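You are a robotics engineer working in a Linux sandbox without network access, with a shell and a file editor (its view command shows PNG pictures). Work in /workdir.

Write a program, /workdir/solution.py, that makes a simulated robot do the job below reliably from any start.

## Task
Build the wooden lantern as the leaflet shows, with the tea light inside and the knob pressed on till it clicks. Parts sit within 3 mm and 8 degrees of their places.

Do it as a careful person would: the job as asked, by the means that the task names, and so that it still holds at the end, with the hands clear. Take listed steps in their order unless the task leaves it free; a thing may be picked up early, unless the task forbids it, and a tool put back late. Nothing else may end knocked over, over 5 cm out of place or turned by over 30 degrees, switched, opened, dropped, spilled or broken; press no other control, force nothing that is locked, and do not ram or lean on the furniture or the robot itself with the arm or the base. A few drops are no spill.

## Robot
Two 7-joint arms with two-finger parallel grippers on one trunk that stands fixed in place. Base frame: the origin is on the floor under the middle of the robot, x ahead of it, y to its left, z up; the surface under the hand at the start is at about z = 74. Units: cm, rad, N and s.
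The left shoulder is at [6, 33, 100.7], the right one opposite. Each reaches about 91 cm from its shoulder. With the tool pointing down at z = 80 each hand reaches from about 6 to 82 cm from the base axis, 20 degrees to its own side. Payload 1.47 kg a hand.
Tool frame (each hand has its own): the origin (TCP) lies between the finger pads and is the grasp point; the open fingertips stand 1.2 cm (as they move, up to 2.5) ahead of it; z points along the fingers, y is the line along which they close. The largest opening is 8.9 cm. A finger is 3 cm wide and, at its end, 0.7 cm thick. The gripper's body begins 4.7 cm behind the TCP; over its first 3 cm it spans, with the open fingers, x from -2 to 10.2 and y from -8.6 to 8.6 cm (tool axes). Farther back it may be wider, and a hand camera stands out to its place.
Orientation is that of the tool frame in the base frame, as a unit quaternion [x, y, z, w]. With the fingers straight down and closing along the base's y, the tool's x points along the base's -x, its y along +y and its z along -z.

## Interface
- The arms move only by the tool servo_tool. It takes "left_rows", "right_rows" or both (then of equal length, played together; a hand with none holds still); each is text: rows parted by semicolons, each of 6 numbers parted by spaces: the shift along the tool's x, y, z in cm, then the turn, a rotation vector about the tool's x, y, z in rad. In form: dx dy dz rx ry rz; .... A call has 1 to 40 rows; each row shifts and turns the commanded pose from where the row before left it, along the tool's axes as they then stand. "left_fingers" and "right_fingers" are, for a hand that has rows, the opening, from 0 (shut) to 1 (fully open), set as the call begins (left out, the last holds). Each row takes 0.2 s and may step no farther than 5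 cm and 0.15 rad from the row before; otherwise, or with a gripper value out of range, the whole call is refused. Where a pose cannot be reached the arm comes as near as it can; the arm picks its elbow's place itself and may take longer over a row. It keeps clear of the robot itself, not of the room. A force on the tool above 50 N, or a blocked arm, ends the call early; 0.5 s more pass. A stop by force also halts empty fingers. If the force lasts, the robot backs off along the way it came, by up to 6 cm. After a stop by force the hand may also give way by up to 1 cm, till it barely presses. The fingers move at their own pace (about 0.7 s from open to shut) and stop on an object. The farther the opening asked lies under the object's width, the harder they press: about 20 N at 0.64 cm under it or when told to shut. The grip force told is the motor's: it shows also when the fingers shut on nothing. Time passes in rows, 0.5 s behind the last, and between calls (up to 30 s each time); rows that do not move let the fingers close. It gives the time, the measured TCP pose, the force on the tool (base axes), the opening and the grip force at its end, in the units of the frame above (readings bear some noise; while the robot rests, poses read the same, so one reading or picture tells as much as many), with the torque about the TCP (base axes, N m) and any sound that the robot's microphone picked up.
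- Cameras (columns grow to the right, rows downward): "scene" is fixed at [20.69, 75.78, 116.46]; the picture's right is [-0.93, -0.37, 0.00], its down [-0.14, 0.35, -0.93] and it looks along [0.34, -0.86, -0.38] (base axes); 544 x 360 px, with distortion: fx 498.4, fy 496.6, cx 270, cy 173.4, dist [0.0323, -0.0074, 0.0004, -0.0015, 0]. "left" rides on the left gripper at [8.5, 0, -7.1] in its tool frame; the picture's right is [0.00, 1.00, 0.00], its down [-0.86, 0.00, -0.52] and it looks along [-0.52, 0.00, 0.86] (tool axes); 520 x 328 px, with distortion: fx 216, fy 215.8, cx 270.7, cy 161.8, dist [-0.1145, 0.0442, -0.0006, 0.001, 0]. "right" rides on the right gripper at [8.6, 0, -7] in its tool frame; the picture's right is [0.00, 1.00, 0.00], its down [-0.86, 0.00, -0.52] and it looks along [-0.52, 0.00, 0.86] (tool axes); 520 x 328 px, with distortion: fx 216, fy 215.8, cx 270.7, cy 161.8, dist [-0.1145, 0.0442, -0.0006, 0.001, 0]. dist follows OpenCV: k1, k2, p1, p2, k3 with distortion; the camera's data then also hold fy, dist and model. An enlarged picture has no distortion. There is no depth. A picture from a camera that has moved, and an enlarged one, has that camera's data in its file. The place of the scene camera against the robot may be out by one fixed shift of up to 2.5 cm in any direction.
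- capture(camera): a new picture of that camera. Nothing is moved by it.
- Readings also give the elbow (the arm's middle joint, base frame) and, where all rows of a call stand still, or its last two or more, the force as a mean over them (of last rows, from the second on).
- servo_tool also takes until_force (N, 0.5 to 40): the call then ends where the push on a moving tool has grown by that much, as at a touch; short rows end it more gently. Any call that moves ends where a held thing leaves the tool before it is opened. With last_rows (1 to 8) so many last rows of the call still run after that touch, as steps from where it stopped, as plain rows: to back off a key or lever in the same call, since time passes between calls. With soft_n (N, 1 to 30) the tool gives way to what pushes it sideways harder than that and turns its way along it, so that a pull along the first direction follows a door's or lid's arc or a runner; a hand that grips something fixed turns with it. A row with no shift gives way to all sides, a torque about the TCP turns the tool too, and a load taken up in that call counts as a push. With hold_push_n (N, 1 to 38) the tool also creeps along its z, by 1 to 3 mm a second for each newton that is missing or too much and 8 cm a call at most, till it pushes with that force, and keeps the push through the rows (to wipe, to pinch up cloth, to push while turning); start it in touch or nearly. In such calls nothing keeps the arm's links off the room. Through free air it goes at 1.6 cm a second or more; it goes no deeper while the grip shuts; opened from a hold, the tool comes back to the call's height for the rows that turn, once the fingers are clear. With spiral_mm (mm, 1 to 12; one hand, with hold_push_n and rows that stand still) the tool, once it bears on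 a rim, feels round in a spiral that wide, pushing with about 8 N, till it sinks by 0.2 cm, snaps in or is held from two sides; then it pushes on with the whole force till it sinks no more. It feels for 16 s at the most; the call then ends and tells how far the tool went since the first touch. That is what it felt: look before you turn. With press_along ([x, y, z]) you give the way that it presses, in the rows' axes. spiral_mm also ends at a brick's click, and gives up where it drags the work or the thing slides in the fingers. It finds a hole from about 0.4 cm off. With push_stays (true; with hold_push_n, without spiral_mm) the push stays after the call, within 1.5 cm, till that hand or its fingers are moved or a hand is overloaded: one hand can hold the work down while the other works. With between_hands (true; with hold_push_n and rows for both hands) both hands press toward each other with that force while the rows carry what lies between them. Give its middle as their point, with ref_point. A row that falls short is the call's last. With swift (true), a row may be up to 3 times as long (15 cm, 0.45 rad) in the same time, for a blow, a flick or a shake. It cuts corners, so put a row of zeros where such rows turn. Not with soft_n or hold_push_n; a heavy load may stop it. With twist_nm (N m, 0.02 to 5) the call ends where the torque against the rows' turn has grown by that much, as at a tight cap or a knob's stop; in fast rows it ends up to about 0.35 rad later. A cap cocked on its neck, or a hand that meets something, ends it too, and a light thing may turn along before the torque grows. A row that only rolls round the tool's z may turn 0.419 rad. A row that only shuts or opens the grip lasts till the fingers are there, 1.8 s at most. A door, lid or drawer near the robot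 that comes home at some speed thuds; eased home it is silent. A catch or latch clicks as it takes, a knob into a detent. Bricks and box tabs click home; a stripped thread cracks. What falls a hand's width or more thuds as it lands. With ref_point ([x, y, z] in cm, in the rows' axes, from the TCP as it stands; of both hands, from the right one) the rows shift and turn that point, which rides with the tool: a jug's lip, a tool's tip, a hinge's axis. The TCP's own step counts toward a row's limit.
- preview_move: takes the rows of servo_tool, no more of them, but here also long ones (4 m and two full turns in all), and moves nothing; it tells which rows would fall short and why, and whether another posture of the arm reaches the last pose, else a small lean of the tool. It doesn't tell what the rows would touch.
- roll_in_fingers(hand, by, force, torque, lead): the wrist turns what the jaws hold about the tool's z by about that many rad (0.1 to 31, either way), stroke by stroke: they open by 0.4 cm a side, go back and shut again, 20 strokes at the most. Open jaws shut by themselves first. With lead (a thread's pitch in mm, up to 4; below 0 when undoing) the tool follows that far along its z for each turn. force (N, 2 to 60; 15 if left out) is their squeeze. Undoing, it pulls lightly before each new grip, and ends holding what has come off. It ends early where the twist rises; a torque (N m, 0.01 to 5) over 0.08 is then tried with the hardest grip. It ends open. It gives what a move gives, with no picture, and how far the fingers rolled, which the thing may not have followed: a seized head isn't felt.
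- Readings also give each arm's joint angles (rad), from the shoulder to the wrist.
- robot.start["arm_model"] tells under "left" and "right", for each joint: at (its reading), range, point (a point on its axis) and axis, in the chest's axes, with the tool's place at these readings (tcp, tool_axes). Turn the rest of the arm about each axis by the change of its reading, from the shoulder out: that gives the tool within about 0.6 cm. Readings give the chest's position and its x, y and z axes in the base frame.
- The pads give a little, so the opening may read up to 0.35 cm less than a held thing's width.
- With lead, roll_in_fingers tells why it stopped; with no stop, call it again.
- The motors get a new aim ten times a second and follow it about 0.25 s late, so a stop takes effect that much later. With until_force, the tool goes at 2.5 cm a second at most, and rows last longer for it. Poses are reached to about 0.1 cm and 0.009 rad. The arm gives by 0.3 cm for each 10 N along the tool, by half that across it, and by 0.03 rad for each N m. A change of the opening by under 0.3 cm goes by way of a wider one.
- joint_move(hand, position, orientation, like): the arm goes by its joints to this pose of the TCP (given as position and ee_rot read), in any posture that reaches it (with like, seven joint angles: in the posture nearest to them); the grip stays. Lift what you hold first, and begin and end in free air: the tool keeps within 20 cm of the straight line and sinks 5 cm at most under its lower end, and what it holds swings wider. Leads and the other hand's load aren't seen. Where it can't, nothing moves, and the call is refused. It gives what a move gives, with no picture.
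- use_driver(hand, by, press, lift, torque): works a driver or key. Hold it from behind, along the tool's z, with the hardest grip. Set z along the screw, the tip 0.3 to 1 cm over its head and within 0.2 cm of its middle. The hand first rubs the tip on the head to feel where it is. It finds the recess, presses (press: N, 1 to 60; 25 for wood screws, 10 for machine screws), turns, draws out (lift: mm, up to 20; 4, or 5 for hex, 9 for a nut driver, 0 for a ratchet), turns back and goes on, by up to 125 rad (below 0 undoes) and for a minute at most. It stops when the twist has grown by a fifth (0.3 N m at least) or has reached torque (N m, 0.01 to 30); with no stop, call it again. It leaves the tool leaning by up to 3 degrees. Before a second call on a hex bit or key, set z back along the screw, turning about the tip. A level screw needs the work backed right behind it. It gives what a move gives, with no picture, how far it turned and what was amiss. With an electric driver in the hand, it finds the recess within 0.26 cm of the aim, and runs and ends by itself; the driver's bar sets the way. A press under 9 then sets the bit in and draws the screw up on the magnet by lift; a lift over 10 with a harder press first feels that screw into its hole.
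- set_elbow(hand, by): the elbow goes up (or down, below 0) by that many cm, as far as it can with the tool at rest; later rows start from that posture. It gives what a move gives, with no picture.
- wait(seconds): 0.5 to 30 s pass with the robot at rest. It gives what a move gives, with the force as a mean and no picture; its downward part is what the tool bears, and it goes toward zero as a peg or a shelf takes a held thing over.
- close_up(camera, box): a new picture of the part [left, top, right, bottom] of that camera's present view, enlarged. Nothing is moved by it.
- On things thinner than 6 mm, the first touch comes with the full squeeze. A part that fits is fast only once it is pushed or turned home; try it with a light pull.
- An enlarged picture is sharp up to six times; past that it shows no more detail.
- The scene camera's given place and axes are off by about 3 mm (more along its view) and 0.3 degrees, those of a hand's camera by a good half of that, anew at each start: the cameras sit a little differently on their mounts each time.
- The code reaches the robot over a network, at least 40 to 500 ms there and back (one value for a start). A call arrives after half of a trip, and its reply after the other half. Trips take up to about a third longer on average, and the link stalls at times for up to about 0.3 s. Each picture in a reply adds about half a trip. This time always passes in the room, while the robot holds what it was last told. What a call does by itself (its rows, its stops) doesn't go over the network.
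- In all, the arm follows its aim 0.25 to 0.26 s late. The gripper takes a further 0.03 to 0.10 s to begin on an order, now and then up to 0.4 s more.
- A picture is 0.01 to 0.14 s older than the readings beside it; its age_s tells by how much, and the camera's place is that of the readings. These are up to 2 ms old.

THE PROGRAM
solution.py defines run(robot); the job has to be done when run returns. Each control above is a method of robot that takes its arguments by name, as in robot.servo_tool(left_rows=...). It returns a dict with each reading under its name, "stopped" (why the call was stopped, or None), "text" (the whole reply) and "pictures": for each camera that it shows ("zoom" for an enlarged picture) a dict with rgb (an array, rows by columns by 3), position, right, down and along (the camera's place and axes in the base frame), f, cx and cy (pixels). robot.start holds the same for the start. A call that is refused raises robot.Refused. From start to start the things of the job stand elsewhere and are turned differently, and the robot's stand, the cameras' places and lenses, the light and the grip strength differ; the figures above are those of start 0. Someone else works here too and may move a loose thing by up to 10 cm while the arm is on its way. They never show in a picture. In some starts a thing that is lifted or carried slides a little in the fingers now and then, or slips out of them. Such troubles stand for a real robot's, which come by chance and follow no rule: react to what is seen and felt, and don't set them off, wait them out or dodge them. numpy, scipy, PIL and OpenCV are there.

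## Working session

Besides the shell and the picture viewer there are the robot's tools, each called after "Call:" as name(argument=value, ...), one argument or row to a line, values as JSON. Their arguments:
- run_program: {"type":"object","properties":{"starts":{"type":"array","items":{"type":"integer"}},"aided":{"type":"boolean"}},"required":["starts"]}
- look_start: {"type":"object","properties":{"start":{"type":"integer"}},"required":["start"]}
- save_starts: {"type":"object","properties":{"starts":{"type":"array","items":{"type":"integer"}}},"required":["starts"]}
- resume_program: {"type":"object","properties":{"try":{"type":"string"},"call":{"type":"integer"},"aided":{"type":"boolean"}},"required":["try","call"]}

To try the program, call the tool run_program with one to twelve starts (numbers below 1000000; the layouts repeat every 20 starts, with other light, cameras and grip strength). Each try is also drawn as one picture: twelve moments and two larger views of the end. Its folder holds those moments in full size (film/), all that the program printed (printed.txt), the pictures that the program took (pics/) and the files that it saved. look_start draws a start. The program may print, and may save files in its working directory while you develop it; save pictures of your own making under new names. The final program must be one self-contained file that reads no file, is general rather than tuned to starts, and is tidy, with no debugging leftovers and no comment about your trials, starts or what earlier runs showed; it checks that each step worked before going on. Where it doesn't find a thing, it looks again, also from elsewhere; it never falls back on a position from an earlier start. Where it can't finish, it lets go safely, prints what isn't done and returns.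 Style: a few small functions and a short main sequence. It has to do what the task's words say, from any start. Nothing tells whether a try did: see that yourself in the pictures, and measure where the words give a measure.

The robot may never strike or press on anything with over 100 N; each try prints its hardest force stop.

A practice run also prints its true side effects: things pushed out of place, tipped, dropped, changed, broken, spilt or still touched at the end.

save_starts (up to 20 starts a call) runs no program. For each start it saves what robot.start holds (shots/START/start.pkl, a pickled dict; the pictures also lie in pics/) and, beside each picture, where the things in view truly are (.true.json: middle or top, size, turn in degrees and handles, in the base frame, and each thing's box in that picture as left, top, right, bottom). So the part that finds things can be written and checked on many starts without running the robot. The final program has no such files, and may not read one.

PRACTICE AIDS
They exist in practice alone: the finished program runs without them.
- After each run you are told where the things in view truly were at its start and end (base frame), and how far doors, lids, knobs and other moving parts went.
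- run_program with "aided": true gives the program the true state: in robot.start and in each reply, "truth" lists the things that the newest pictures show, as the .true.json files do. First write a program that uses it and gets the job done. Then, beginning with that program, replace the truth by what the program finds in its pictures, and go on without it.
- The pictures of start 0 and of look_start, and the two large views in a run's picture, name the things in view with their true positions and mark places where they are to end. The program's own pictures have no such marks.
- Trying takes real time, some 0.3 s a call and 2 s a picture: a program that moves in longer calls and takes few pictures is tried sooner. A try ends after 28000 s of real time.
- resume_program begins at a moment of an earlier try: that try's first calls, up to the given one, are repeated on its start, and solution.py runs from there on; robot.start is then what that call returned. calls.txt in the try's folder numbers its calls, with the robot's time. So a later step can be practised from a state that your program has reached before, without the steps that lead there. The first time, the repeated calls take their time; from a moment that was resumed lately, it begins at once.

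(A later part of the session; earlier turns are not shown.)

```bash
cd /workdir && ls && wc -l src/* && cat mk.sh && cat src/1_geo* 
```

```text
__pycache__
dev
mk.sh
pics
runs
shots
solution.py
src
src_v1
src_v2
start0
v
  217 src/1_geo.py
  270 src/2_vision.py
  225 src/3_arm.py
  203 src/4_bench.py
  192 src/5_plan.py
  230 src/6_build.py
 1337 total
#!/bin/sh
cd /workdir; cat src/[1-9]_*.py "$@" > solution.py; python3 -m py_compile solution.py
"""Builds the wooden lantern: base, tea light, posts, panels, frame, roof, knob.

Every part has a model made of coloured convex solids. The models are fitted to the colour
edges in the hand cameras' pictures, and they serve to choose grasps that touch nothing else.
Poses are 4 x 4 matrices in the base frame, lengths are in cm.
"""
import collections
import contextlib
import functools
import itertools

import cv2
import numpy as np
from numpy.linalg import inv, norm
from scipy.ndimage import gaussian_filter1d, map_coordinates
from scipy.optimize import least_squares
from scipy.spatial import ConvexHull
from scipy.spatial.transform import Rotation

RANDOM = np.random.default_rng(0)


class Trouble(Exception):
    """A step did not work out."""


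class LanternMoved(Trouble):
    """The lantern is not where it was last seen."""


# ---------------------------------------------------------------- poses

def pose(shift=(0, 0, 0), turn=(0, 0, 0)):
    T = np.eye(4)
    T[:3, :3] = Rotation.from_rotvec(turn).as_matrix()
    T[:3, 3] = shift
    return T


def screw(T):
    """Shift and rotation vector of a pose."""
    return np.r_[T[:3, 3], Rotation.from_matrix(T[:3, :3]).as_rotvec()]


def spin(degrees, axis=2):
    return pose(turn=np.radians(degrees) * np.eye(3)[axis])


def shifted(T, shift):
    return T + np.outer(np.append(shift, 0), (0, 0, 0, 1))


def raised(T, height):
    return shifted(T, (0, 0, height))


def apply(T, points):
    return np.asarray(points, float) @ T[:3, :3].T + T[:3, 3]


def pointing_down(at, yaw=0, lean=0):
    """Tool pose; with lean above 0 the fingers point away from the camera's side."""
    return pose(at) @ spin(yaw) @ spin(180 - lean, 1)


def heading(T):
    """Split a tool pose into its yaw and the tilt that is left."""
    x, y, z, w = Rotation.from_matrix((T @ spin(180, 1))[:3, :3]).as_quat()
    yaw = np.degrees(2 * np.arctan2(z, w))
    return yaw, screw(spin(-yaw) @ T @ spin(180, 1))[3:]


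# ---------------------------------------------------------------- shapes

class Solid:
    """A convex body of one colour."""

    def __init__(self, colour, points, planes=None):
        self.colour, self.points = colour, np.array(points, float)
        if planes is None:
            planes = np.unique(ConvexHull(self.points).equations.round(5), axis=0)
        self.planes, self.low, self.high = planes, self.points.min(axis=0), self.points.max(axis=0)

    def moved(self, T):
        normals = self.planes[:, :3] @ T[:3, :3].T
        return Solid(self.colour, apply(T, self.points), np.c_[normals, self.planes[:, 3] - normals @ T[:3, 3]])

    def distance(self, points):
        return (points @ self.planes[:, :3].T + self.planes[:, 3]).max(axis=-1)

    def hit(self, eye, rays, margin=0):
        """How far along each ray the body, grown by the margin, is met; infinite where it is missed."""
        slope = rays @ self.planes[:, :3].T + 1e-12
        reach = (margin - eye @ self.planes[:, :3].T - self.planes[:, 3]) / slope
        enter = np.where(slope < 0, reach, 0).max(axis=1)
        leave = np.where(slope > 0, reach, np.inf).min(axis=1)
        return np.where(enter < leave, enter, np.inf)


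def box(colour, xs, ys, zs):
    return Solid(colour, list(itertools.product(xs, ys, zs)))


def square(colour, levels, at=(0, 0)):
    """Square body from (half width, height) pairs."""
    return Solid(colour, [(at[0] + i * r, at[1] + j * r, z) for r, z in levels for i, j in CORNERS])


def turned(colour, levels):
    """Round body from (radius, height) pairs."""
    angles = np.radians(np.arange(0, 360, 15))
    return Solid(colour, [(r * np.cos(a), r * np.sin(a), z) for r, z in levels for a in angles])


CORNERS = [(1, 1), (1, -1), (-1, -1), (-1, 1)]
PITCH = 4.2
BASE_TOP, RECESS, POST, FRAME, TENON = 1.8, 0.6, 10.45, 1.2, 1.1
EAVE, BLOCK = 0.75, 5.2
HOLES = [(i * PITCH, j * PITCH) for i, j in CORNERS]

SHAPES = {
    'base': [square('blue', [(5.7, 0), (5.8, 0.12), (5.8, 1.72), (5.72, BASE_TOP)]),
             turned('wood', [(1.99, BASE_TOP), (1.99, BASE_TOP + 0.002)])]
    + [square('wood', [(0.52, BASE_TOP), (0.52, BASE_TOP + 0.002)], at) for at in HOLES],
    'tea light': [turned('white', [(1.82, 0), (1.9, 0.08), (1.9, 1.82), (1.82, 1.9)]),
                  turned('wood', [(0.3, 1.9), (0.48, 2.5), (0.06, 3.9)])],
    'post': [square('white', [(0.32, 0), (0.32, POST)], (0.58 * i, 0.58 * j)) for i, j in CORNERS]
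    + [square('white', [(0.5, 0), (0.5, POST - 0.002)]),
       square('wood', [(0.35, -TENON), (0.5, 0.15 - TENON), (0.5, 0)]),
       square('wood', [(0.5, POST), (0.5, POST + TENON - 0.15), (0.35, POST + TENON)])],
    'panel': [Solid('pink', [(i * x, j * 0.2, z) for x, z in [(3.4, 0), (3.65, 0.25), (3.65, 10.35)]
                             for i, j in CORNERS])],
    'frame': [square('white', [(5.7, 0), (5.8, 0.12), (5.8, 1.08), (5.7, FRAME)])]
    + [square('wood', [(r, -0.002), (r, FRAME + 0.002)], at) for r, at in [(2.8, (0, 0))] + [(0.55, at) for at in HOLES]],
    'roof': [square('blue', [(5.3, EAVE), (5.3, 1.15), (1.65, 3.65)]),
             square('blue', [(1.5, 3.65), (1.5, BLOCK)]),
             square('wood', [(2.6, 0), (2.75, 0.15), (2.75, EAVE)]),
             turned('wood', [(0.4, BLOCK), (0.4, 6.05), (0.27, 6.2)])],
    'knob': [turned('red', [(0.9, 0.3), (1.24, 0.95), (1.24, 1.85), (0.95, 2.35), (0.35, 2.6)]),
             turned('red', [(0.9, 0), (0.9, 0.3)])],
}
HEART = [(0, 3.6), (1.9, 5.6), (2.15, 6.5), (1.8, 7.1), (1.1, 7.3)]
ROUND, REVERSIBLE = ('tea light', 'knob'), ('post', 'frame')
CUTOUTS = {'panel': Solid('', [(i * x, j, z) for x, z in HEART for i, j in CORNERS]),
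           'frame': square('', [(2.8, -1), (2.8, 2)])}
COLOURS = {'blue': (-0.22, 0.33, 0.22), 'white': (0.02, -0.04, 0.16), 'pink': (0.46, 0.06, 0.22),
           'red': (1.15, 0.13, 0.42), 'wood': (0.22, -0.34, 0.19)}


class Part:
    def __init__(self, kind, where, shape=None):
        self.kind, self.pose, self.shape = kind, where, list(shape or SHAPES[kind])
        self.centre = (np.min([s.low for s in self.shape], 0) + np.max([s.high for s in self.shape], 0)) / 2
        self.doubted_at, self.put_off, self.failures = np.zeros(3), 0, []

    def solids(self, where=None):
        return [s.moved(self.pose if where is None else where) for s in self.shape]

    def points(self, where=None):
        return apply(self.pose if where is None else where, np.concatenate([s.points for s in self.shape]))

    def middle(self, where=None):
        return apply(self.pose if where is None else where, self.centre)

    def tipped(self, turn):
        """That turn, made about the part's middle."""
        return pose(self.centre) @ turn @ pose(-self.centre)


def fingertip(opening):
    """How far the fingertips stand ahead of the TCP; they swing on links of 5.5 cm."""
    return np.sqrt(5.5 ** 2 - (opening / 2 - 0.9) ** 2) - 3.0


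@functools.cache
def gripper(opening):
    """The hand in its tool frame: pads, fingers, links, palm, body and camera."""
    tip, y = fingertip(opening), opening / 2
    finger = [box('dark', (-1.55, 1.55), (y, y + 0.72), (tip - 4.6, tip)),
              box('dark', (-1.0, 1.0), (y, y + 1.45), (tip - 4.6, tip - 0.8)),
              Solid('dark', [(x, b, z) for x in (-1.7, 1.7) for b, z in
                             [(y, tip - 3.9), (y + 1.9, tip - 3.9), (y + 4.2, -4.7), (y + 4.2, -8), (1, -8)]])]
    return (finger + [s.moved(spin(180)) for s in finger]
            + [box('dark', (-2, 2), (-3.2, 3.2), (-7.7, -4.6)), box('dark', (-3.8, 3.8), (-5.2, 5.2), (-24, -7.7)),
               box('dark', (6.3, 10.4), (-2.5, 2.5), (-11, -4.7))])


def skin(solids, spacing=0.4):
    """Points along the solids' edges and across their faces."""
    pairs = [pair for s in solids for pair in itertools.combinations(s.points, 2)]
    points = np.concatenate([np.linspace(a, b, int(norm(b - a) / 0.9) + 2) for a, b in pairs])
    return points[np.unique(np.round(points / spacing), axis=0, return_index=True)[1]]


@functools.cache
def hand_skin(opening):
    solids = gripper(opening)
    return np.r_[skin(solids[0:2] + solids[3:5]), skin([solids[2]] + solids[5:], 1.5)]


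def within(obstacles, low, high):
    return [s for s in obstacles if (s.high > low).all() and (s.low < high).all()]


def distances(points, obstacles):
    """Distance from each point to the obstacles, up to 3 cm."""
    least = np.full(len(points), 3.0)
    for s in within(obstacles, points.min(axis=0) - 3, points.max(axis=0) + 3):
        near = ((points > s.low - 3) & (points < s.high + 3)).all(axis=1)
        least[near] = np.minimum(least[near], s.distance(points[near]))
    return least


def headroom(points, obstacles, margin):
    """How far the points have to rise to pass over the obstacles by the margin."""
    near = within(obstacles, points.min(axis=0) - margin, points.max(axis=0) + (margin, margin, 100))
    return max([100 - s.hit(points + (0, 0, 100), np.array([0, 0, -1]), margin).min() for s in near] + [0])
```

```bash
cd /workdir && cat src/2_vision*
```

```text
# ---------------------------------------------------------------- seeing

class View:
    """One picture of a hand camera."""

    def __init__(self, arm, picture):
        self.arm, self.picture, self.rgb = arm, picture, picture['rgb'].astype(np.float32)
        self.given = np.eye(4)
        self.given[:3] = np.c_[picture['right'], picture['down'], picture['along'], picture['position']]
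        self.f, self.fy = picture['f'], picture.get('fy', picture['f'])
        self.distortion = np.array(picture.get('dist', np.zeros(5)), float)
        self.hand = [s.moved(arm.pose) for s in gripper(arm.opening)[:6]]
        self.masks = {}

    @property
    def camera(self):
        return self.given @ self.arm.mount_error

    def project(self, points):
        x, y, z = np.moveaxis(apply(inv(self.camera), points), -1, 0)
        x, y = x / np.maximum(z, 0.5), y / np.maximum(z, 0.5)
        k1, k2, p1, p2, k3 = self.distortion
        r2 = np.minimum(x * x + y * y, 3.0)
        gain = 1 + r2 * (k1 + r2 * (k2 + r2 * k3))
        u = x * gain + 2 * p1 * x * y + p2 * (r2 + 2 * x * x)
        v = y * gain + 2 * p2 * x * y + p1 * (r2 + 2 * y * y)
        return np.stack([self.f * u + self.picture['cx'], self.fy * v + self.picture['cy']], -1)

    def rays(self, pixels):
        lens = np.array([[self.f, 0, self.picture['cx']], [0, self.fy, self.picture['cy']], [0, 0, 1]])
        flat = cv2.undistortPoints(np.float32(pixels).reshape(-1, 1, 2), lens, self.distortion)[:, 0]
        rays = np.c_[flat, np.ones(len(flat))] @ self.camera[:3, :3].T
        return rays / norm(rays, axis=1, keepdims=True)

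    def covers(self, pixels, margin=0):
        return ((pixels > margin) & (pixels < np.array(self.rgb.shape[1::-1]) - 1 - margin)).all(axis=-1)

    def mask(self, colour):
        """How much each pixel has that colour, from 0 to 1."""
        if colour not in self.masks:
            r, g, b = np.moveaxis(cv2.GaussianBlur(self.rgb, (0, 0), 0.7) + 2, -1, 0)
            red, blue, spread = COLOURS[colour]
            off = np.hypot(np.log(r / g) - red, np.log(b / g) - blue) / spread
            lit = np.clip((np.maximum(r, b) - (55 if colour == 'white' else 22)) / 15, 0, 1)
            self.masks[colour] = np.clip(2.5 - 2 * off, 0, 1) * lit
        return self.masks[colour]


def sample(image, pixels):
    return map_coordinates(image, [pixels[..., 1], pixels[..., 0]], order=1, mode='nearest')


def outline(view, solids, others):
    """Points on the colour edges of the solids that the view should show.

    Gives the points, their outward normals in the picture and the colours inside and outside.
    """
    points, normals, owners = [], [], []
    for index, solid in enumerate(solids):
        pixels = view.project(solid.points)
        ring = cv2.convexHull(pixels.astype(np.float32), returnPoints=False)[:, 0]
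        sides = pixels[np.roll(ring, -1)] - pixels[ring]
        lengths = norm(sides, axis=1) + 1e-9
        ends = np.cumsum(lengths)
        along = np.arange(1.5, ends[-1], np.clip(ends[-1] / 120, 3, 9))
        side = np.searchsorted(ends, along)
        share = ((ends[side] - along) / lengths[side])[:, None]
        points.append(solid.points[ring[side]] * share + solid.points[np.roll(ring, -1)[side]] * (1 - share))
        normals.append(sides[side, ::-1] * (1, -1) / lengths[side, None])
        owners.append(np.full(len(side), index))
    points, normals, owners = (np.concatenate(a) for a in (points, normals, owners))
    everything = solids + others + view.hand
    eye, rays = view.camera[:3, 3], points - view.camera[:3, 3]
    pixel = normals @ view.camera[:3, :2].T * (rays @ view.camera[:3, 2])[:, None] / view.f
    colours = np.array([s.colour for s in everything] + [''])
    first = []
    for step in (-0.7, 1.0, 3.0):
        depths = [s.hit(eye, rays + step * pixel) for s in everything] + [np.full(len(rays), 1e6)]
        first.append(np.argmin(depths, axis=0))
    inner, outer, beyond = (colours[i] for i in first)
    keep = ((first[0] == owners) & (outer != inner) & (outer == beyond) & (outer != 'dark')
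            & ((inner != 'wood') | (outer != '')) & view.covers(view.project(points), 4))
    return points[keep], normals[keep], inner[keep], outer[keep]


def find_edges(view, solids, others, span):
    """Search up to span cm across the expected edges. Gives points, normals, found pixels and hits."""
    points, normals, inner, outer = outline(view, solids, others)
    expected = view.project(points)
    if not len(points):
        return points, normals, expected, np.zeros(0, bool)
    limit = max(2.5, span * view.f / np.median(norm(points - view.camera[:3, 3], axis=1)))
    steps = np.arange(-limit - 3, limit + 3, 0.5)
    lines = expected[:, None] + normals[:, None] * steps[:, None]
    profile = np.zeros(lines.shape[:2])
    for colour in (set(inner) | set(outer)) - {'', 'wood'}:
        profile += sample(view.mask(colour), lines) * (1.0 * (inner == colour) - (outer == colour))[:, None]
    drop = -gaussian_filter1d(profile, 2.5, axis=1, order=1) * 6.3
    best = (drop * (1 - 0.5 * (steps / limit) ** 2) * (abs(steps) <= limit)).argmax(axis=1)
    found = expected + normals * steps[best, None]
    across = np.arange(-2.5, 2.6, 0.5)
    for _ in range(2):
        lines = found[:, None] + normals[:, None] * across[:, None]
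        shades = np.stack([sample(view.rgb[..., c], lines) for c in range(3)], -1)
        contrast = shades[:, :2].mean(axis=1) - shades[:, -2:].mean(axis=1)
        slope = np.maximum(-(np.diff(shades, axis=1) * contrast[:, None]).sum(axis=2), 1e-6) ** 2
        found = found + normals * (slope @ (across[1:] - 0.25) / slope.sum(axis=1))[:, None]
    return points, normals, found, (drop[np.arange(len(best)), best] > 0.35) & view.covers(found, 2)


def misfit(view, edges, change=np.eye(4)):
    """Pixels by which the found edges lie off the model after that change of its pose."""
    points, normals, found, hits = edges
    return ((view.project(apply(change, points[hits])) - found[hits]) * normals[hits]).sum(axis=1)


def agreement(views, solids, others):
    """Share of the expected edge points that the pictures bear out; the worst picture counts for half."""
    edges = [find_edges(view, solids, others, 0.1) for view in views]
    good = np.array([(abs(misfit(view, e)) < 1.0 + view.f / 800).sum() for view, e in zip(views, edges)])
    expected = np.array([len(e[0]) for e in edges])
    overall = good.sum() / max(expected.sum(), 15)
    return (overall + (good / np.maximum(expected, 1)).min(where=expected >= 15, initial=overall)) / 2


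def fit(views, part, guess, slack, others, axes=None, spans=(0.7, 0.3, 0.12)):
    """Fit a part's pose to the views. Gives the pose and its agreement with them.

    Slack is how far the guess may be off, along and about the axes (if none: level ones through the part).
    """
    axes, change = pose(part.middle(guess)) if axes is None else axes, np.zeros(6)

    def changed(x):
        return axes @ pose(x[:3], x[3:]) @ inv(axes) @ guess

    for span in spans:
        where = changed(change)
        edges = [find_edges(view, part.solids(where), others, span) for view in views]

        def residuals(x):
            moved = changed(x) @ inv(where)
            off = np.concatenate([misfit(view, e, moved) for view, e in zip(views, edges)]) / max(0.5, 4 * span)
            return np.r_[np.sign(off) * np.sqrt(np.log1p(off ** 2)), 2 * x / slack]

        change = least_squares(residuals, change, x_scale=np.array(slack), max_nfev=15).x
    return changed(change), agreement(views, part.solids(changed(change)), others)


def calibrate(arm, views, base, others):
    """Find the error of the camera's mount, and the base's pose, from several views of the base."""
    x = np.zeros(12)
    for span in (1.2, 0.6, 0.25, 0.12, 0.1):
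        where = base.pose @ pose(x[6:9], x[9:])
        arm.mount_error = pose(x[:3], x[3:6])
        edges = [find_edges(view, base.solids(where), others, span) for view in views]

        def residuals(x):
            arm.mount_error = pose(x[:3], x[3:6])
            moved = base.pose @ pose(x[6:9], x[9:]) @ inv(where)
            off = np.concatenate([misfit(view, e, moved) for view, e in zip(views, edges)]) / max(0.5, 6 * span)
            return np.r_[np.sign(off) * np.sqrt(np.log1p(off ** 2)), x[:3] / 0.1, x[3:6] / 0.001]

        x = least_squares(residuals, x, x_scale=np.tile([1, 1, 1, 0.03, 0.03, 0.03], 2), max_nfev=20).x
    arm.mount_error, where = pose(x[:3], x[3:6]), base.pose @ pose(x[6:9], x[9:])
    return where, agreement(views, base.solids(where), others)


CELL = 0.2
GRID = np.stack(np.meshgrid(np.arange(10, 100, CELL), np.arange(-75, 65, CELL), indexing='ij'), -1)


def colour_map(views, colour, heights):
    """Top view: the share of the pictures that show the colour at each place and those heights."""
    total, count = 0, 0.3
    for view, height in itertools.product(views, heights):
        pixels = view.project(np.dstack([GRID, np.full(GRID.shape[:2], height)])).astype(np.float32)
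        clear = cv2.erode((view.rgb.max(axis=2) > 52).astype(np.float32), np.ones((3, 3)))
        clear[int(0.9 * len(clear)):] = 0
        total += cv2.remap(view.mask(colour) * clear, pixels, None, cv2.INTER_LINEAR)
        count += cv2.remap(clear, pixels, None, cv2.INTER_LINEAR)
    return total / count


def cells(points):
    """Outline of the points in sixteenths of a map's cells."""
    return cv2.convexHull(np.int32(points[:, ::-1] / CELL * 16))


def footprint(solids):
    """Two averaging kernels: the solids' painted top view, and the rim around it."""
    half = int(max(abs(s.points[:, :2]).max() for s in solids) / CELL) + 8
    inside = np.zeros((2 * half + 1, 2 * half + 1), np.uint8)
    for s in sorted(solids, key=lambda s: s.points[:, 2].max()):
        painted = s.colour != 'wood' or np.ptp(s.points[:, 2]) > 0.1
        cv2.fillConvexPoly(inside, cells(s.points[:, :2] + half * CELL), int(painted), shift=4)
    away = cv2.distanceTransform(1 - inside, cv2.DIST_L2, 5) * CELL
    rim = (away > 0.3) & (away < 1.3)
    return np.float32(inside / inside.sum()), np.float32(rim / rim.sum())


def spot(views, solids, heights, yaws, taken=()):
    """The likeliest place of an upright shape in the pictures, as a pose on the floor, or None."""
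    own = colour_map(views, solids[0].colour, heights)
    rim_value = 0.4 * colour_map(views, 'wood', heights) - 0.6 * own
    scores = []
    for yaw in yaws:
        inside, rim = footprint([s.moved(spin(yaw)) for s in solids])
        scores.append(cv2.filter2D(own, -1, inside) + cv2.filter2D(rim_value, -1, rim))
    best = np.max(scores, axis=0)
    for solid in taken:
        best[cv2.fillConvexPoly(np.zeros(best.shape), cells(solid.points[:, :2] - GRID[0, 0]), 1, shift=4) > 0] = -1
    cell = np.unravel_index(best.argmax(), best.shape)
    return pose(np.r_[GRID[cell], 0]) @ spin(yaws[np.argmax(scores, axis=0)[cell]]) if best[cell] > 0.3 else None


class Clues:
    """What some pictures say about where a stray part may lie among the known things."""

    def __init__(self, views, part, others):
        self.views, self.part, self.maps = views, part, []
        colour = part.shape[0].colour
        for view in views:
            rows, columns = view.rgb.shape[:2]
            rays, eye = view.rays(np.dstack(np.meshgrid(range(1, columns, 3), range(1, rows, 3)))), view.camera[:3, 3]
            depth = np.min([s.hit(eye, rays) for s in others + view.hand], axis=0).clip(0, 500)
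            alike = np.min([s.hit(eye, rays, 0.25) if s.colour == colour else depth + 9 for s in others], axis=0)
            depth, explained = (cv2.resize(np.float32(a).reshape((rows + 1) // 3, -1), (columns, rows), interpolation=0)
                                for a in (depth, alike < depth + 0.5))
            self.maps.append((np.minimum(2 * view.mask(colour) - 1, 1 - explained), depth))

    def backing(self, points):
        """From -1 to 1: how far the pictures show the part's colour at the points; 0 where they are hidden."""
        total = 0
        for view, (colour, depth) in zip(self.views, self.maps):
            pixels = view.project(points)
            covered = view.covers(pixels)
            u, v = np.moveaxis(np.int32(pixels * covered[..., None] + 0.5), -1, 0)
            total += colour[v, u] * covered * (norm(points - view.camera[:3, 3], axis=-1) < depth[v, u] + 0.4)
        return total / len(self.views)

    def probes(self, count):
        """Points in and around the part, weighted by whether they should show its colour."""
        painted = [s for s in self.part.shape if s.colour == self.part.shape[0].colour]
        corners = np.concatenate([s.points for s in painted])
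        grown = np.minimum(np.ptp(corners, axis=0), 1.2)
        points = RANDOM.uniform(corners.min(axis=0) - grown, corners.max(axis=0) + grown, (30 * count, 3))
        away = distances(points, painted)
        inside, outside = points[away < 0][:2 * count], points[away > 0.4][:count]
        signs = np.sign(CUTOUTS[self.part.kind].distance(inside)) if self.part.kind in CUTOUTS else np.ones(len(inside))
        return np.r_[inside, outside], np.r_[signs / len(inside), np.full(count, -0.5 / count)]

    def rate(self, poses):
        points, weights = self.probes(400)
        return np.array([self.backing(apply(T, points)) @ weights for T in poses])

    def tumble(self, places):
        """Let copies of the part tumble from those places toward the poses that the pictures back best."""
        points, weights = self.probes(35)
        places = places[np.argsort(-self.backing(places))[:240]]
        turns = Rotation.random(len(places), RANDOM).as_matrix()
        for scale in np.geomspace(1, 0.08, 16):
            sizes = scale * np.linspace(0, 1, 14)[:, None, None] * RANDOM.normal(size=(2, 14, len(places), 3))
            places = places + 2 * sizes[0]
            turns = Rotation.from_rotvec(0.7 * sizes[1].reshape(-1, 3)).as_matrix().reshape(14, -1, 3, 3) @ turns
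            scores = self.backing((points - self.part.centre) @ turns.swapaxes(2, 3) + places[:, :, None]) @ weights
            kept = np.argsort(-scores.max(axis=0))[:int(0.85 * scores.shape[1])]
            places, turns = (a[scores.argmax(axis=0)[kept], kept] for a in (places, turns))
        return [pose(at, Rotation.from_matrix(R).as_rotvec()) @ pose(-self.part.centre) for at, R in zip(places, turns)]
```

```bash
cd /workdir && cat src/3_arm* src/4_bench*
```

```text
# ---------------------------------------------------------------- moving

OPEN, UPPER_ARM, FOREARM = 8.9, 29.8, 35.1
CAMERA = pose((8.5, 0, -7.1)) @ spin(-31.2, 1) @ spin(90)
WRIST_BALL = 6.5 * Rotation.create_group('I').apply((0, 0.6, 0.8))
Posture = collections.namedtuple('Posture', 'wrist length bearing twist bend roll')


class Arm:
    """One arm with its hand and camera.

    It keeps track of the commanded pose (aim), of the part in its fingers (load) and of that part's pose there (held).
    """

    def __init__(self, robot, side):
        self.robot, self.side, self.reading = robot, side, robot.start
        self.sign = 1 if side == 'left' else -1
        self.shoulder = np.add(robot.start['chest position'], robot.start['arm_model'][side]['point'][1])
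        self.aim, self.mount_error, self.heard = self.pose, np.eye(4), ''
        self.load, self.held, self.width = None, None, None

    def read(self, name):
        return np.array(self.reading[f'{self.side}_{name}'])

    @property
    def pose(self):
        return pose(self.read('position'), Rotation.from_quat(self.read('ee_rot')).as_rotvec())

    @property
    def opening(self):
        return float(self.read('gripper_width'))

    def posture(self, T):
        """The wrist's place and the joints' rough angles (degrees) for a tool pose, with the elbow up."""
        fingers, neck = T[:3, 2], T[:3, 3] - 24.7 * T[:3, 2] - self.shoulder
        wrist = neck
        for _ in range(3):
            length, bearing = norm(wrist), np.arctan2(wrist[1], wrist[0])
            fold = np.arccos(min((FOREARM ** 2 + length ** 2 - UPPER_ARM ** 2) / (2 * FOREARM * length), 1))
            pitch = np.arcsin(wrist[2] / length) - fold - 0.22
            c, s, cp, sp = np.cos(bearing), np.sin(bearing), np.cos(pitch), np.sin(pitch)
            ahead, aside, up = np.array([(c * cp, s * cp, sp), (-s, c, 0), (-c * sp, -s * sp, cp)])
            twist = np.arctan(-(fingers @ aside) * (fingers @ up) / ((fingers @ up) ** 2 + 0.05))
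            x, y = (np.cos(twist) * aside + np.sin(twist) * up) @ T[:3, :2]
            roll = np.arctan2(x, -y)
            wrist = neck - 7.6 * T[:3, :2] @ (np.cos(roll), np.sin(roll))
        bend = np.arctan2(np.copysign(np.hypot(fingers @ up, fingers @ aside), -fingers @ up), fingers @ ahead)
        twist = np.arctan2(abs(fingers @ aside), abs(fingers @ up) + 0.3)
        return Posture(wrist + self.shoulder, norm(wrist), *np.degrees((bearing, twist, bend, roll)))

    def strain(self, T):
        """Cost of a pose: 0 where it is easy, above 10 where the arm can hardly take it."""
        p = self.posture(T)
        excess = (p.length - 61.5, 24 - p.length, -self.sign * p.bearing - 50, p.twist - 40, -70 - p.bend, abs(p.roll) - 138)
        return np.maximum(excess, 0) ** 2 @ (2, 0.33, 0.2, 0.04, 0.05, 0.025)

    def within_reach(self, T):
        inward = np.r_[self.shoulder[:2] - T[:2, 3], 0]
        for _ in range(60):
            if self.posture(T).length < 63.8:
                break
            T = shifted(T, 0.5 * inward / norm(inward))
        return T

    def body(self, T, opening=OPEN):
        """Points on the hand and the wrist at a tool pose."""
        return np.r_[apply(T, hand_skin(opening)), self.posture(T).wrist + WRIST_BALL]

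    def winding(self, T):
        """Yaw of the tool, counted so that turning between two poses never passes the last joint's end stop."""
        p = self.posture(T)
        middle = 180 + p.bearing + (self.sign * np.degrees(self.read('joint angles')[6]) if T is self.aim else p.roll)
        return middle + (heading(T)[0] - middle + 180) % 360 - 180

    def call(self, control, **arguments):
        """Make a call that moves the arm. Tells why it was stopped, and notices when the load is lost."""
        self.reading = control(**arguments)
        self.heard += str(self.reading.get('heard') or '')
        if self.load:
            self.load.pose = self.pose @ self.held
            if self.opening < max(0.4 * self.width, self.width - 1):
                kind, self.load, self.aim = self.load.kind, None, self.pose
                raise Trouble(f'the {kind} slipped out of the fingers')
        return self.reading['stopped']

    def play(self, poses, opening=None, **options):
        """Pass through the poses, one row each. Tells whether the move was stopped."""
        for start in range(0, len(poses), 40):
            chain = [self.aim] + poses[start:start + 40]
            rows = [screw(inv(a) @ b) for a, b in zip(chain, chain[1:])]
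            options[self.side + '_rows'] = ';'.join(' '.join(f'{v:.5f}' for v in row) for row in rows)
            if opening is not None:
                options[self.side + '_fingers'] = opening / OPEN
            stopped, self.aim = self.call(self.robot.servo_tool, **options), chain[-1]
            if stopped:
                line = [a @ pose(k * r[:3], k * r[3:]) for a, r in zip(chain, rows) for k in np.linspace(0, 1, 9)]
                nearest = min(line, key=lambda T: norm(T[:3, 3] - self.pose[:3, 3]))
                self.aim = nearest if "row's line" in stopped else self.pose
                return True
        return False

    def line(self, goal, step, start=None):
        """Poses on the straight way to the goal."""
        start = self.aim if start is None else start
        way = screw(inv(start) @ goal)
        count = int(max(norm(way[:3]) / step, norm(way[3:]) / 0.13)) + 1
        return [start @ pose(way[:3] * k, way[3:] * k) for k in np.arange(1, count + 1) / count]

    def move(self, goal, step=3.0, opening=None, **options):
        return self.play(self.line(goal, step), opening, **options)

    def grip(self, opening):
        self.play([self.aim], opening)

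    def trim(self, share):
        """In free air, draw the believed aim toward the measured pose."""
        off = share * screw(inv(self.aim) @ self.pose)
        self.aim = self.aim @ pose(off[:3], off[3:])

    def glide(self, poses, opening=None):
        """Move through free air."""
        if self.play(poses, opening):
            raise Trouble(f'the {self.side} arm was stopped on its way: ' + self.reading['stopped'])

    def lags(self):
        off = screw(inv(self.aim) @ self.pose)
        return norm(off[:3]) > 0.9 or norm(off[3:]) > 0.05

    def swing(self, goal):
        """Go to a pose high above the bench by the joints, and end with the elbow up."""
        p = self.posture(goal)
        like = np.radians([-self.sign * p.bearing, 0, 0, 100, 0, p.bend, self.sign * p.roll])
        try:
            stopped = self.call(self.robot.joint_move, hand=self.side, position=goal[:3, 3].tolist(),
                                orientation=Rotation.from_matrix(goal[:3, :3]).as_quat().tolist(), like=like.tolist())
        except self.robot.Refused:
            return False
        self.aim = self.pose
        return not stopped

    def rise(self, level):
        if self.aim[2, 3] < level:
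            self.glide(self.line(self.within_reach(raised(self.aim, level - self.aim[2, 3])), 3.0))

    def route(self, goal, obstacles):
        """Waypoints from above the aim to above the goal, just high enough for the hand and its load."""
        ends = np.array([np.r_[T[:3, 3], self.winding(T), heading(T)[1]] for T in (self.aim, goal)])
        count = int(abs((ends[1] - ends[0]) / (3, 3, 3, 7, 0.1, 0.1, 0.1)).max()) + 2
        way = [pose(x[:3]) @ spin(x[3]) @ pose(turn=x[4:]) @ spin(180, 1) for x in np.linspace(*ends, count)]
        load = skin(self.load.solids(self.held), 1.0) if self.load else np.zeros((0, 3))
        heights = [T[2, 3] + headroom(np.r_[self.body(T), apply(T, load)], obstacles, 2.5 if self.load else 3.5)
                   for T in map(self.within_reach, way)]
        return [self.within_reach(raised(T, min(max(heights[:i + 2]), max(heights[max(i - 1, 0):])) - T[2, 3]))
                for i, T in enumerate(way)]

    def travel(self, goal, obstacles, opening=None):
        """Rise, cross over the obstacles while turning, and come down on the goal."""
        poses, pace = [self.aim], 2.5 if self.load else 4.5
        for waypoint in self.route(goal, obstacles):
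            poses += self.line(waypoint, pace, poses[-1])
        self.glide(poses[1:], opening)
        if abs(self.read('joint angles')[2]) > 0.9 or self.lags():
            self.rise(118 if self.load else 106)
            self.swing(self.aim)
            self.glide(self.line(poses[-1], 3.0))
        if norm(goal - self.aim) > 0.01 and not self.lags():
            self.glide(self.line(goal, 2.5))
        if self.lags():
            self.aim = self.pose
            raise Trouble(f'the {self.side} arm does not get to where it should')
        self.trim(0.3)

    def settle(self, goal, point, tolerance):
        """Nudge the tool until a point that rides on it is at its place for the goal, or until it touches."""
        for attempt in range(10):
            nudge = 0.03 * (attempt > 0) * np.array([np.cos(2.4 * attempt), np.sin(2.4 * attempt), 0])
            if self.move(shifted(goal, nudge), 0.4, until_force=6):
                return
            self.trim(0.3)
            if (abs(apply(self.pose, point) - apply(goal, point)) < tolerance).all():
                return

    def view(self, points=None):
        """A picture; where points are given, one enlarged to just hold them."""
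        if points is None:
            return View(self, self.robot.capture(camera=self.side)['pictures'][self.side])
        whole = View(self, self.robot.start['pictures'][self.side])
        whole.given = self.pose @ CAMERA
        pixels, size = whole.project(points), np.array(whole.rgb.shape[1::-1])
        low, high = np.clip([pixels.min(axis=0) - 10, pixels.max(axis=0) + 10], 0, size)
        half = size / 2 * np.clip(((high - low) / size).max(), 1 / 6, 1)
        middle = np.clip((low + high) / 2, half, size - half)
        frame = [int(v) for v in np.r_[middle - half, middle + half]]
        return View(self, self.robot.close_up(camera=self.side, box=frame)['pictures']['zoom'])


def looking_at(point, distance, yaw, tilt, aside=0):
    """Tool pose whose camera sees the point from that far, tilted from the vertical and turned aside."""
    tool = pointing_down((0, 0, 0), yaw, tilt - 31.2)
    sight = apply(tool @ CAMERA @ spin(aside, 1), (0, 0, distance))
    return pose(np.asarray(point) - sight) @ tool


def look(arm, point, distance, obstacles, yaw, tilt, aside=0):
    """Bring the open hand to a clear, easy pose near the wished one, from which it sees the point."""
    choices = []
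    for turn, lean, back in itertools.product(range(-180, 180, 20), (0, 12, -12, 24, -24, -40, -55), (0, 5, 10)):
        T = looking_at(point, distance + back, yaw + turn, tilt + lean, aside)
        choices.append((abs(turn) / 25 + abs(lean) / 8 + back / 3 + 2 * arm.strain(T), T))
    best, lowest = None, np.inf
    for cost, T in sorted(choices, key=lambda choice: choice[0]):
        if cost < lowest:
            cost += 10 * (3 - distances(arm.body(T), obstacles).min())
            best, lowest = (T, cost) if cost < lowest else (best, lowest)
    arm.travel(best, obstacles, OPEN)


def park(arm, obstacles):
    rest = pointing_down((34, 40 * arm.sign, 110), 150 * arm.sign)
    if norm(arm.aim[:3, 3] - rest[:3, 3]) > 2:
        arm.rise(105)
        if not arm.swing(rest):
            arm.travel(rest, obstacles)


# ---------------------------------------------------------------- finding things

TABLE, BOARD, RACK = 74.0, 0.9, 1.2
SURVEY = {'right': [(60, -38), (45, -12)], 'left': [(65, 2), (48, 27)]}
MAP_LEVELS = {'base': [1.8], 'roof': [1.2], 'frame': [1.0], 'tea light': [1.4], 'knob': [1.0],
              'post': [3.0, 6.0, 9.0, 11.3], 'panel': [10.2]}
RACKED = {'post': [pose((x, 0, RACK)) for x in (-7.5, -2.5, 2.5, 7.5)],
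          'panel': [pose((x, 0, 0)) @ spin(90) for x in (-6, -2, 2, 6)]}
RACKS = {'post': box('wood', (-9.5, 9.5), (-1.8, 1.8), (0, RACK)),
         'panel': box('wood', (-7.6, 7.6), (-4.9, 4.9), (0, RACK))}
LEAFLET = Solid('white', [(x, y, z) for y in (-22.5, 22.5) for x, z in ((-1.5, 0), (12, 27), (19, 0))])
ROUGH = (0.8, 0.8, 0.5, 0.15, 0.15, 0.15)
FLAT = (0.3, 0.3, 0.03, 0.002, 0.002, 0.04)
WIDE = (1.2, 0.6, 0.3, 0.12)
LOOKALIKES = {'post': [spin(30), spin(60)], 'panel': [spin(180, 1)], 'tea light': [spin(180, 1)],
              'knob': [spin(180, 1)] + [spin(a) @ spin(b, 1) for a in range(0, 360, 60) for b in (45, 90, 135)]}


class Bench:
    """The two arms, and what is known of the things before them."""

    def __init__(self, robot):
        self.robot, self.arms = robot, [Arm(robot, 'right'), Arm(robot, 'left')]
        self.fixtures = [box('', (15, 120), (-80, 80), (TABLE - 9, TABLE))]
        self.arm, self.parts, self.lantern, self.board = self.arms[0], [], None, None
        self.standpoints = itertools.cycle([(0, 0), (3, -6), (-3, 6)])

    def around(self, *but):
        return self.fixtures + [s for part in self.parts if part not in but for s in part.solids()]

    def use(self, arm):
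        """Get the other arm out of this one's way."""
        park(self.arms[1 - self.arms.index(arm)], self.around())
        self.arm = arm
        return arm

    def arm_for(self, point):
        """Choose the arm that is to look at a place."""
        def bother(arm):
            x, y, _ = point - arm.shoulder
            across = -arm.sign * np.degrees(np.arctan2(y, x))
            return max(abs(np.hypot(x, y) - 43) - 13, 0) + max(across - 40, 0) / 2 + 4 * (arm is not self.arm)

        return self.use(min(self.arms, key=bother))

    def survey(self):
        """Pictures of the whole bench from above, each time from somewhere else."""
        views, (ahead, aside) = [], next(self.standpoints)
        for arm in self.arms:
            for x, y in SURVEY[self.use(arm).side]:
                arm.travel(looking_at((x + ahead, y + aside, TABLE), 43, 180, 8), self.around(), OPEN)
                views.append(arm.view())
        return views


def find_first(views, name, shape, yaws, taken=()):
    """The likeliest pose of an upright shape on the board."""
    where = spot(views, shape, TABLE + BOARD + np.array(MAP_LEVELS[name]), yaws, taken)
    if where is None:
        raise Trouble(f'no {name} is to be seen')
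    return raised(where, TABLE + BOARD)


def find_rack(bench, views, kind):
    """Enter a rack and its four parts. Gives the rack's pose."""
    shape = [s.moved(T) for T in RACKED[kind] for s in SHAPES[kind]]
    rack = Part('rack', find_first(views, kind, shape, range(-45, 50, 5)), shape + [RACKS[kind]])
    where = fit(views, rack, rack.pose, FLAT, [])[0]
    bench.parts += [Part(kind, where @ T) for T in RACKED[kind]]
    bench.fixtures.append(RACKS[kind].moved(where))
    return where


def map_bench(bench):
    """Take a survey, and enter all parts, the board and the leaflet roughly."""
    views, bench.parts, bench.fixtures = bench.survey(), [], bench.fixtures[:1]
    find_rack(bench, views, 'panel')
    bench.board = find_rack(bench, views, 'post') @ pose((-4, -29.5, 0))
    bench.fixtures.append(box('', (-15, 15), (-36, 36), (-BOARD, 0)).moved(bench.board))
    foot = spot(views, [box('white', (-1, 1), (-21, 21), (0, 1))], [TABLE + 1], range(-25, 30, 5))
    if foot is not None:
        bench.fixtures.append(LEAFLET.moved(raised(foot, TABLE)))
    for kind in ('base', 'roof', 'frame', 'tea light', 'knob'):
        yaws = range(0, 5 if kind in ROUND else 90, 5)
        bench.parts.append(Part(kind, find_first(views, kind, SHAPES[kind], yaws, bench.around()[len(bench.fixtures):])))
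    bench.lantern = next(part for part in bench.parts if part.kind == 'base')


def calibrate_on_base(bench, arm):
    base, views = bench.lantern, []
    for yaw, tilt, aside in ((90, 40, 0), (130, 5, 28), (180, 40, 0), (230, 5, -28), (270, 35, 0), (180, 0, 0)):
        look(arm, apply(base.pose, (0, 0, BASE_TOP)), 25, bench.around(), yaw * arm.sign, tilt, aside)
        views.append(arm.view(base.points()))
    where, score = calibrate(arm, views, base, bench.around(base))
    if score < 0.55:
        arm.mount_error = np.eye(4)
        raise Trouble('the base was not where the survey showed it')
    base.pose = where


def prepare(bench):
    """Learn where things lie, and how the cameras sit on the hands."""
    for _ in range(4):
        try:
            map_bench(bench)
            for arm in reversed(bench.arms):
                calibrate_on_base(bench, bench.use(arm))
            return
        except (Trouble, bench.robot.Refused) as trouble:
            print('Looking again:', trouble)
    raise Trouble('the kit could not be made out')


def framing(part, margin=1.0):
    """Points that a picture of the part should hold."""
    points = part.points()
    return list(itertools.product(*zip(points.min(axis=0) - margin, points.max(axis=0) + margin)))


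def lookalikes(part, where):
    """The pose, and others in which the part has nearly the same outline."""
    return [where] + [where @ part.tipped(turn) for turn in LOOKALIKES.get(part.kind, [])]


def levelled(bench, part, where):
    """The pose made exact, if the part lies about flat on the table or the board."""
    if part.kind in ROUND:
        where = where @ spin(np.degrees(np.arctan2(where[2, 1], where[2, 0])))
    axis = where[:3, abs(where[2, :3]).argmax()]
    lean = np.cross(axis * np.sign(axis[2]), (0, 0, 1))
    flat = where @ part.tipped(pose(turn=lean @ where[:3, :3]))
    sunk = headroom(part.points(raised(flat, -1)), bench.fixtures, 0) - 1
    return raised(flat, sunk) if norm(lean) * np.ptp(part.points(), axis=0).max() < 0.4 and abs(sunk) < 0.35 else where


def examine(bench, part):
    """Fit the part's pose to two close pictures. Tells whether the part is there."""
    views, point = [], np.append(part.middle()[:2], (part.middle()[2] + part.points()[:, 2].max()) / 2)
    arm, others = bench.arm_for(point), bench.around(part)
    for yaw, tilt in ((90 * arm.sign, 35), (180, 15)):
        look(arm, point, 22, bench.around(), yaw, tilt)
        views.append(arm.view(framing(part)))
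    guesses = lookalikes(part, part.pose) if part.kind == 'knob' else [part.pose]
    where, score = max((fit(views, part, T, ROUGH, others, spans=WIDE) for T in guesses), key=lambda f: f[1])
    if score < 0.6:
        return False
    part.pose = levelled(bench, part, where)
    if part is not bench.lantern and norm((part.middle() - bench.lantern.middle())[:2]) < 6:
        where, score = fit(views, bench.lantern, bench.lantern.pose, FLAT, bench.around(bench.lantern))
        if score > 0.6:
            bench.lantern.pose = where
    return True


def identify(views, part, others, near):
    """The pose, in any attitude, that best explains what the pictures show of the part near a place."""
    clues, guesses = Clues(views, part, others), []
    for T in clues.tumble(RANDOM.uniform((-17, -17, TABLE), (17, 17, TABLE + 20), (150000, 3)) + np.append(near[:2], 0)):
        if all(norm(part.middle(T) - part.middle(other)) > 1.5 for other in guesses):
            guesses.append(T)
    fits = [fit(views, part, T, ROUGH, others) for guess in guesses[:3] for T in lookalikes(part, guess)]
    poses, scores = zip(*fits)
    merits = np.add(scores, 2 * clues.rate(poses))
    return poses[merits.argmax()], scores[merits.argmax()]


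def search(bench, part, near):
    """Look for the part from all around a place. Tells whether it was found."""
    arm, others, views = bench.arm_for(near), bench.around(part), []
    for yaw, tilt in ((70, 35), (140, 20), (220, 20), (290, 35)):
        look(arm, (*near[:2], TABLE + 3), 32, others, yaw * arm.sign, tilt)
        views.append(arm.view())
    where, score = identify(views, part, others, near)
    if score > 0.4:
        part.pose = where
    return score > 0.4 and examine(bench, part)


def stray_places(bench, part):
    """Places on the whole bench that show the part's colour with no known thing to account for it."""
    clues, grid, places = Clues(bench.survey(), part, bench.around(part)), GRID[::2, ::2], []
    layers = [clues.backing(np.dstack([grid, np.full(grid.shape[:2], TABLE + z)])) for z in (0.3, 1.2, 2.5, 5)]
    strength = cv2.GaussianBlur(np.max(layers, axis=0), (0, 0), 1.2)
    for _ in range(4):
        nearness = strength - norm(grid - part.middle()[:2], axis=2) / 100
        cell = np.unravel_index(np.where(strength > 0.2, nearness, -9).argmax(), strength.shape)
        if strength[cell] > 0.2:
            places.append(np.append(grid[cell], TABLE))
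            strength[norm(grid - grid[cell], axis=2) < 12] = 0
    return places


def locate(bench, part):
    """Measure where the part is; if it is not where it should be, search near there and then everywhere."""
    last = part.pose
    if examine(bench, part) or search(bench, part, part.middle()):
        return
    part.pose = last
    if not any(search(bench, part, place) for place in stray_places(bench, part)):
        part.pose = last
        raise Trouble(f'the {part.kind} is not to be found')
```

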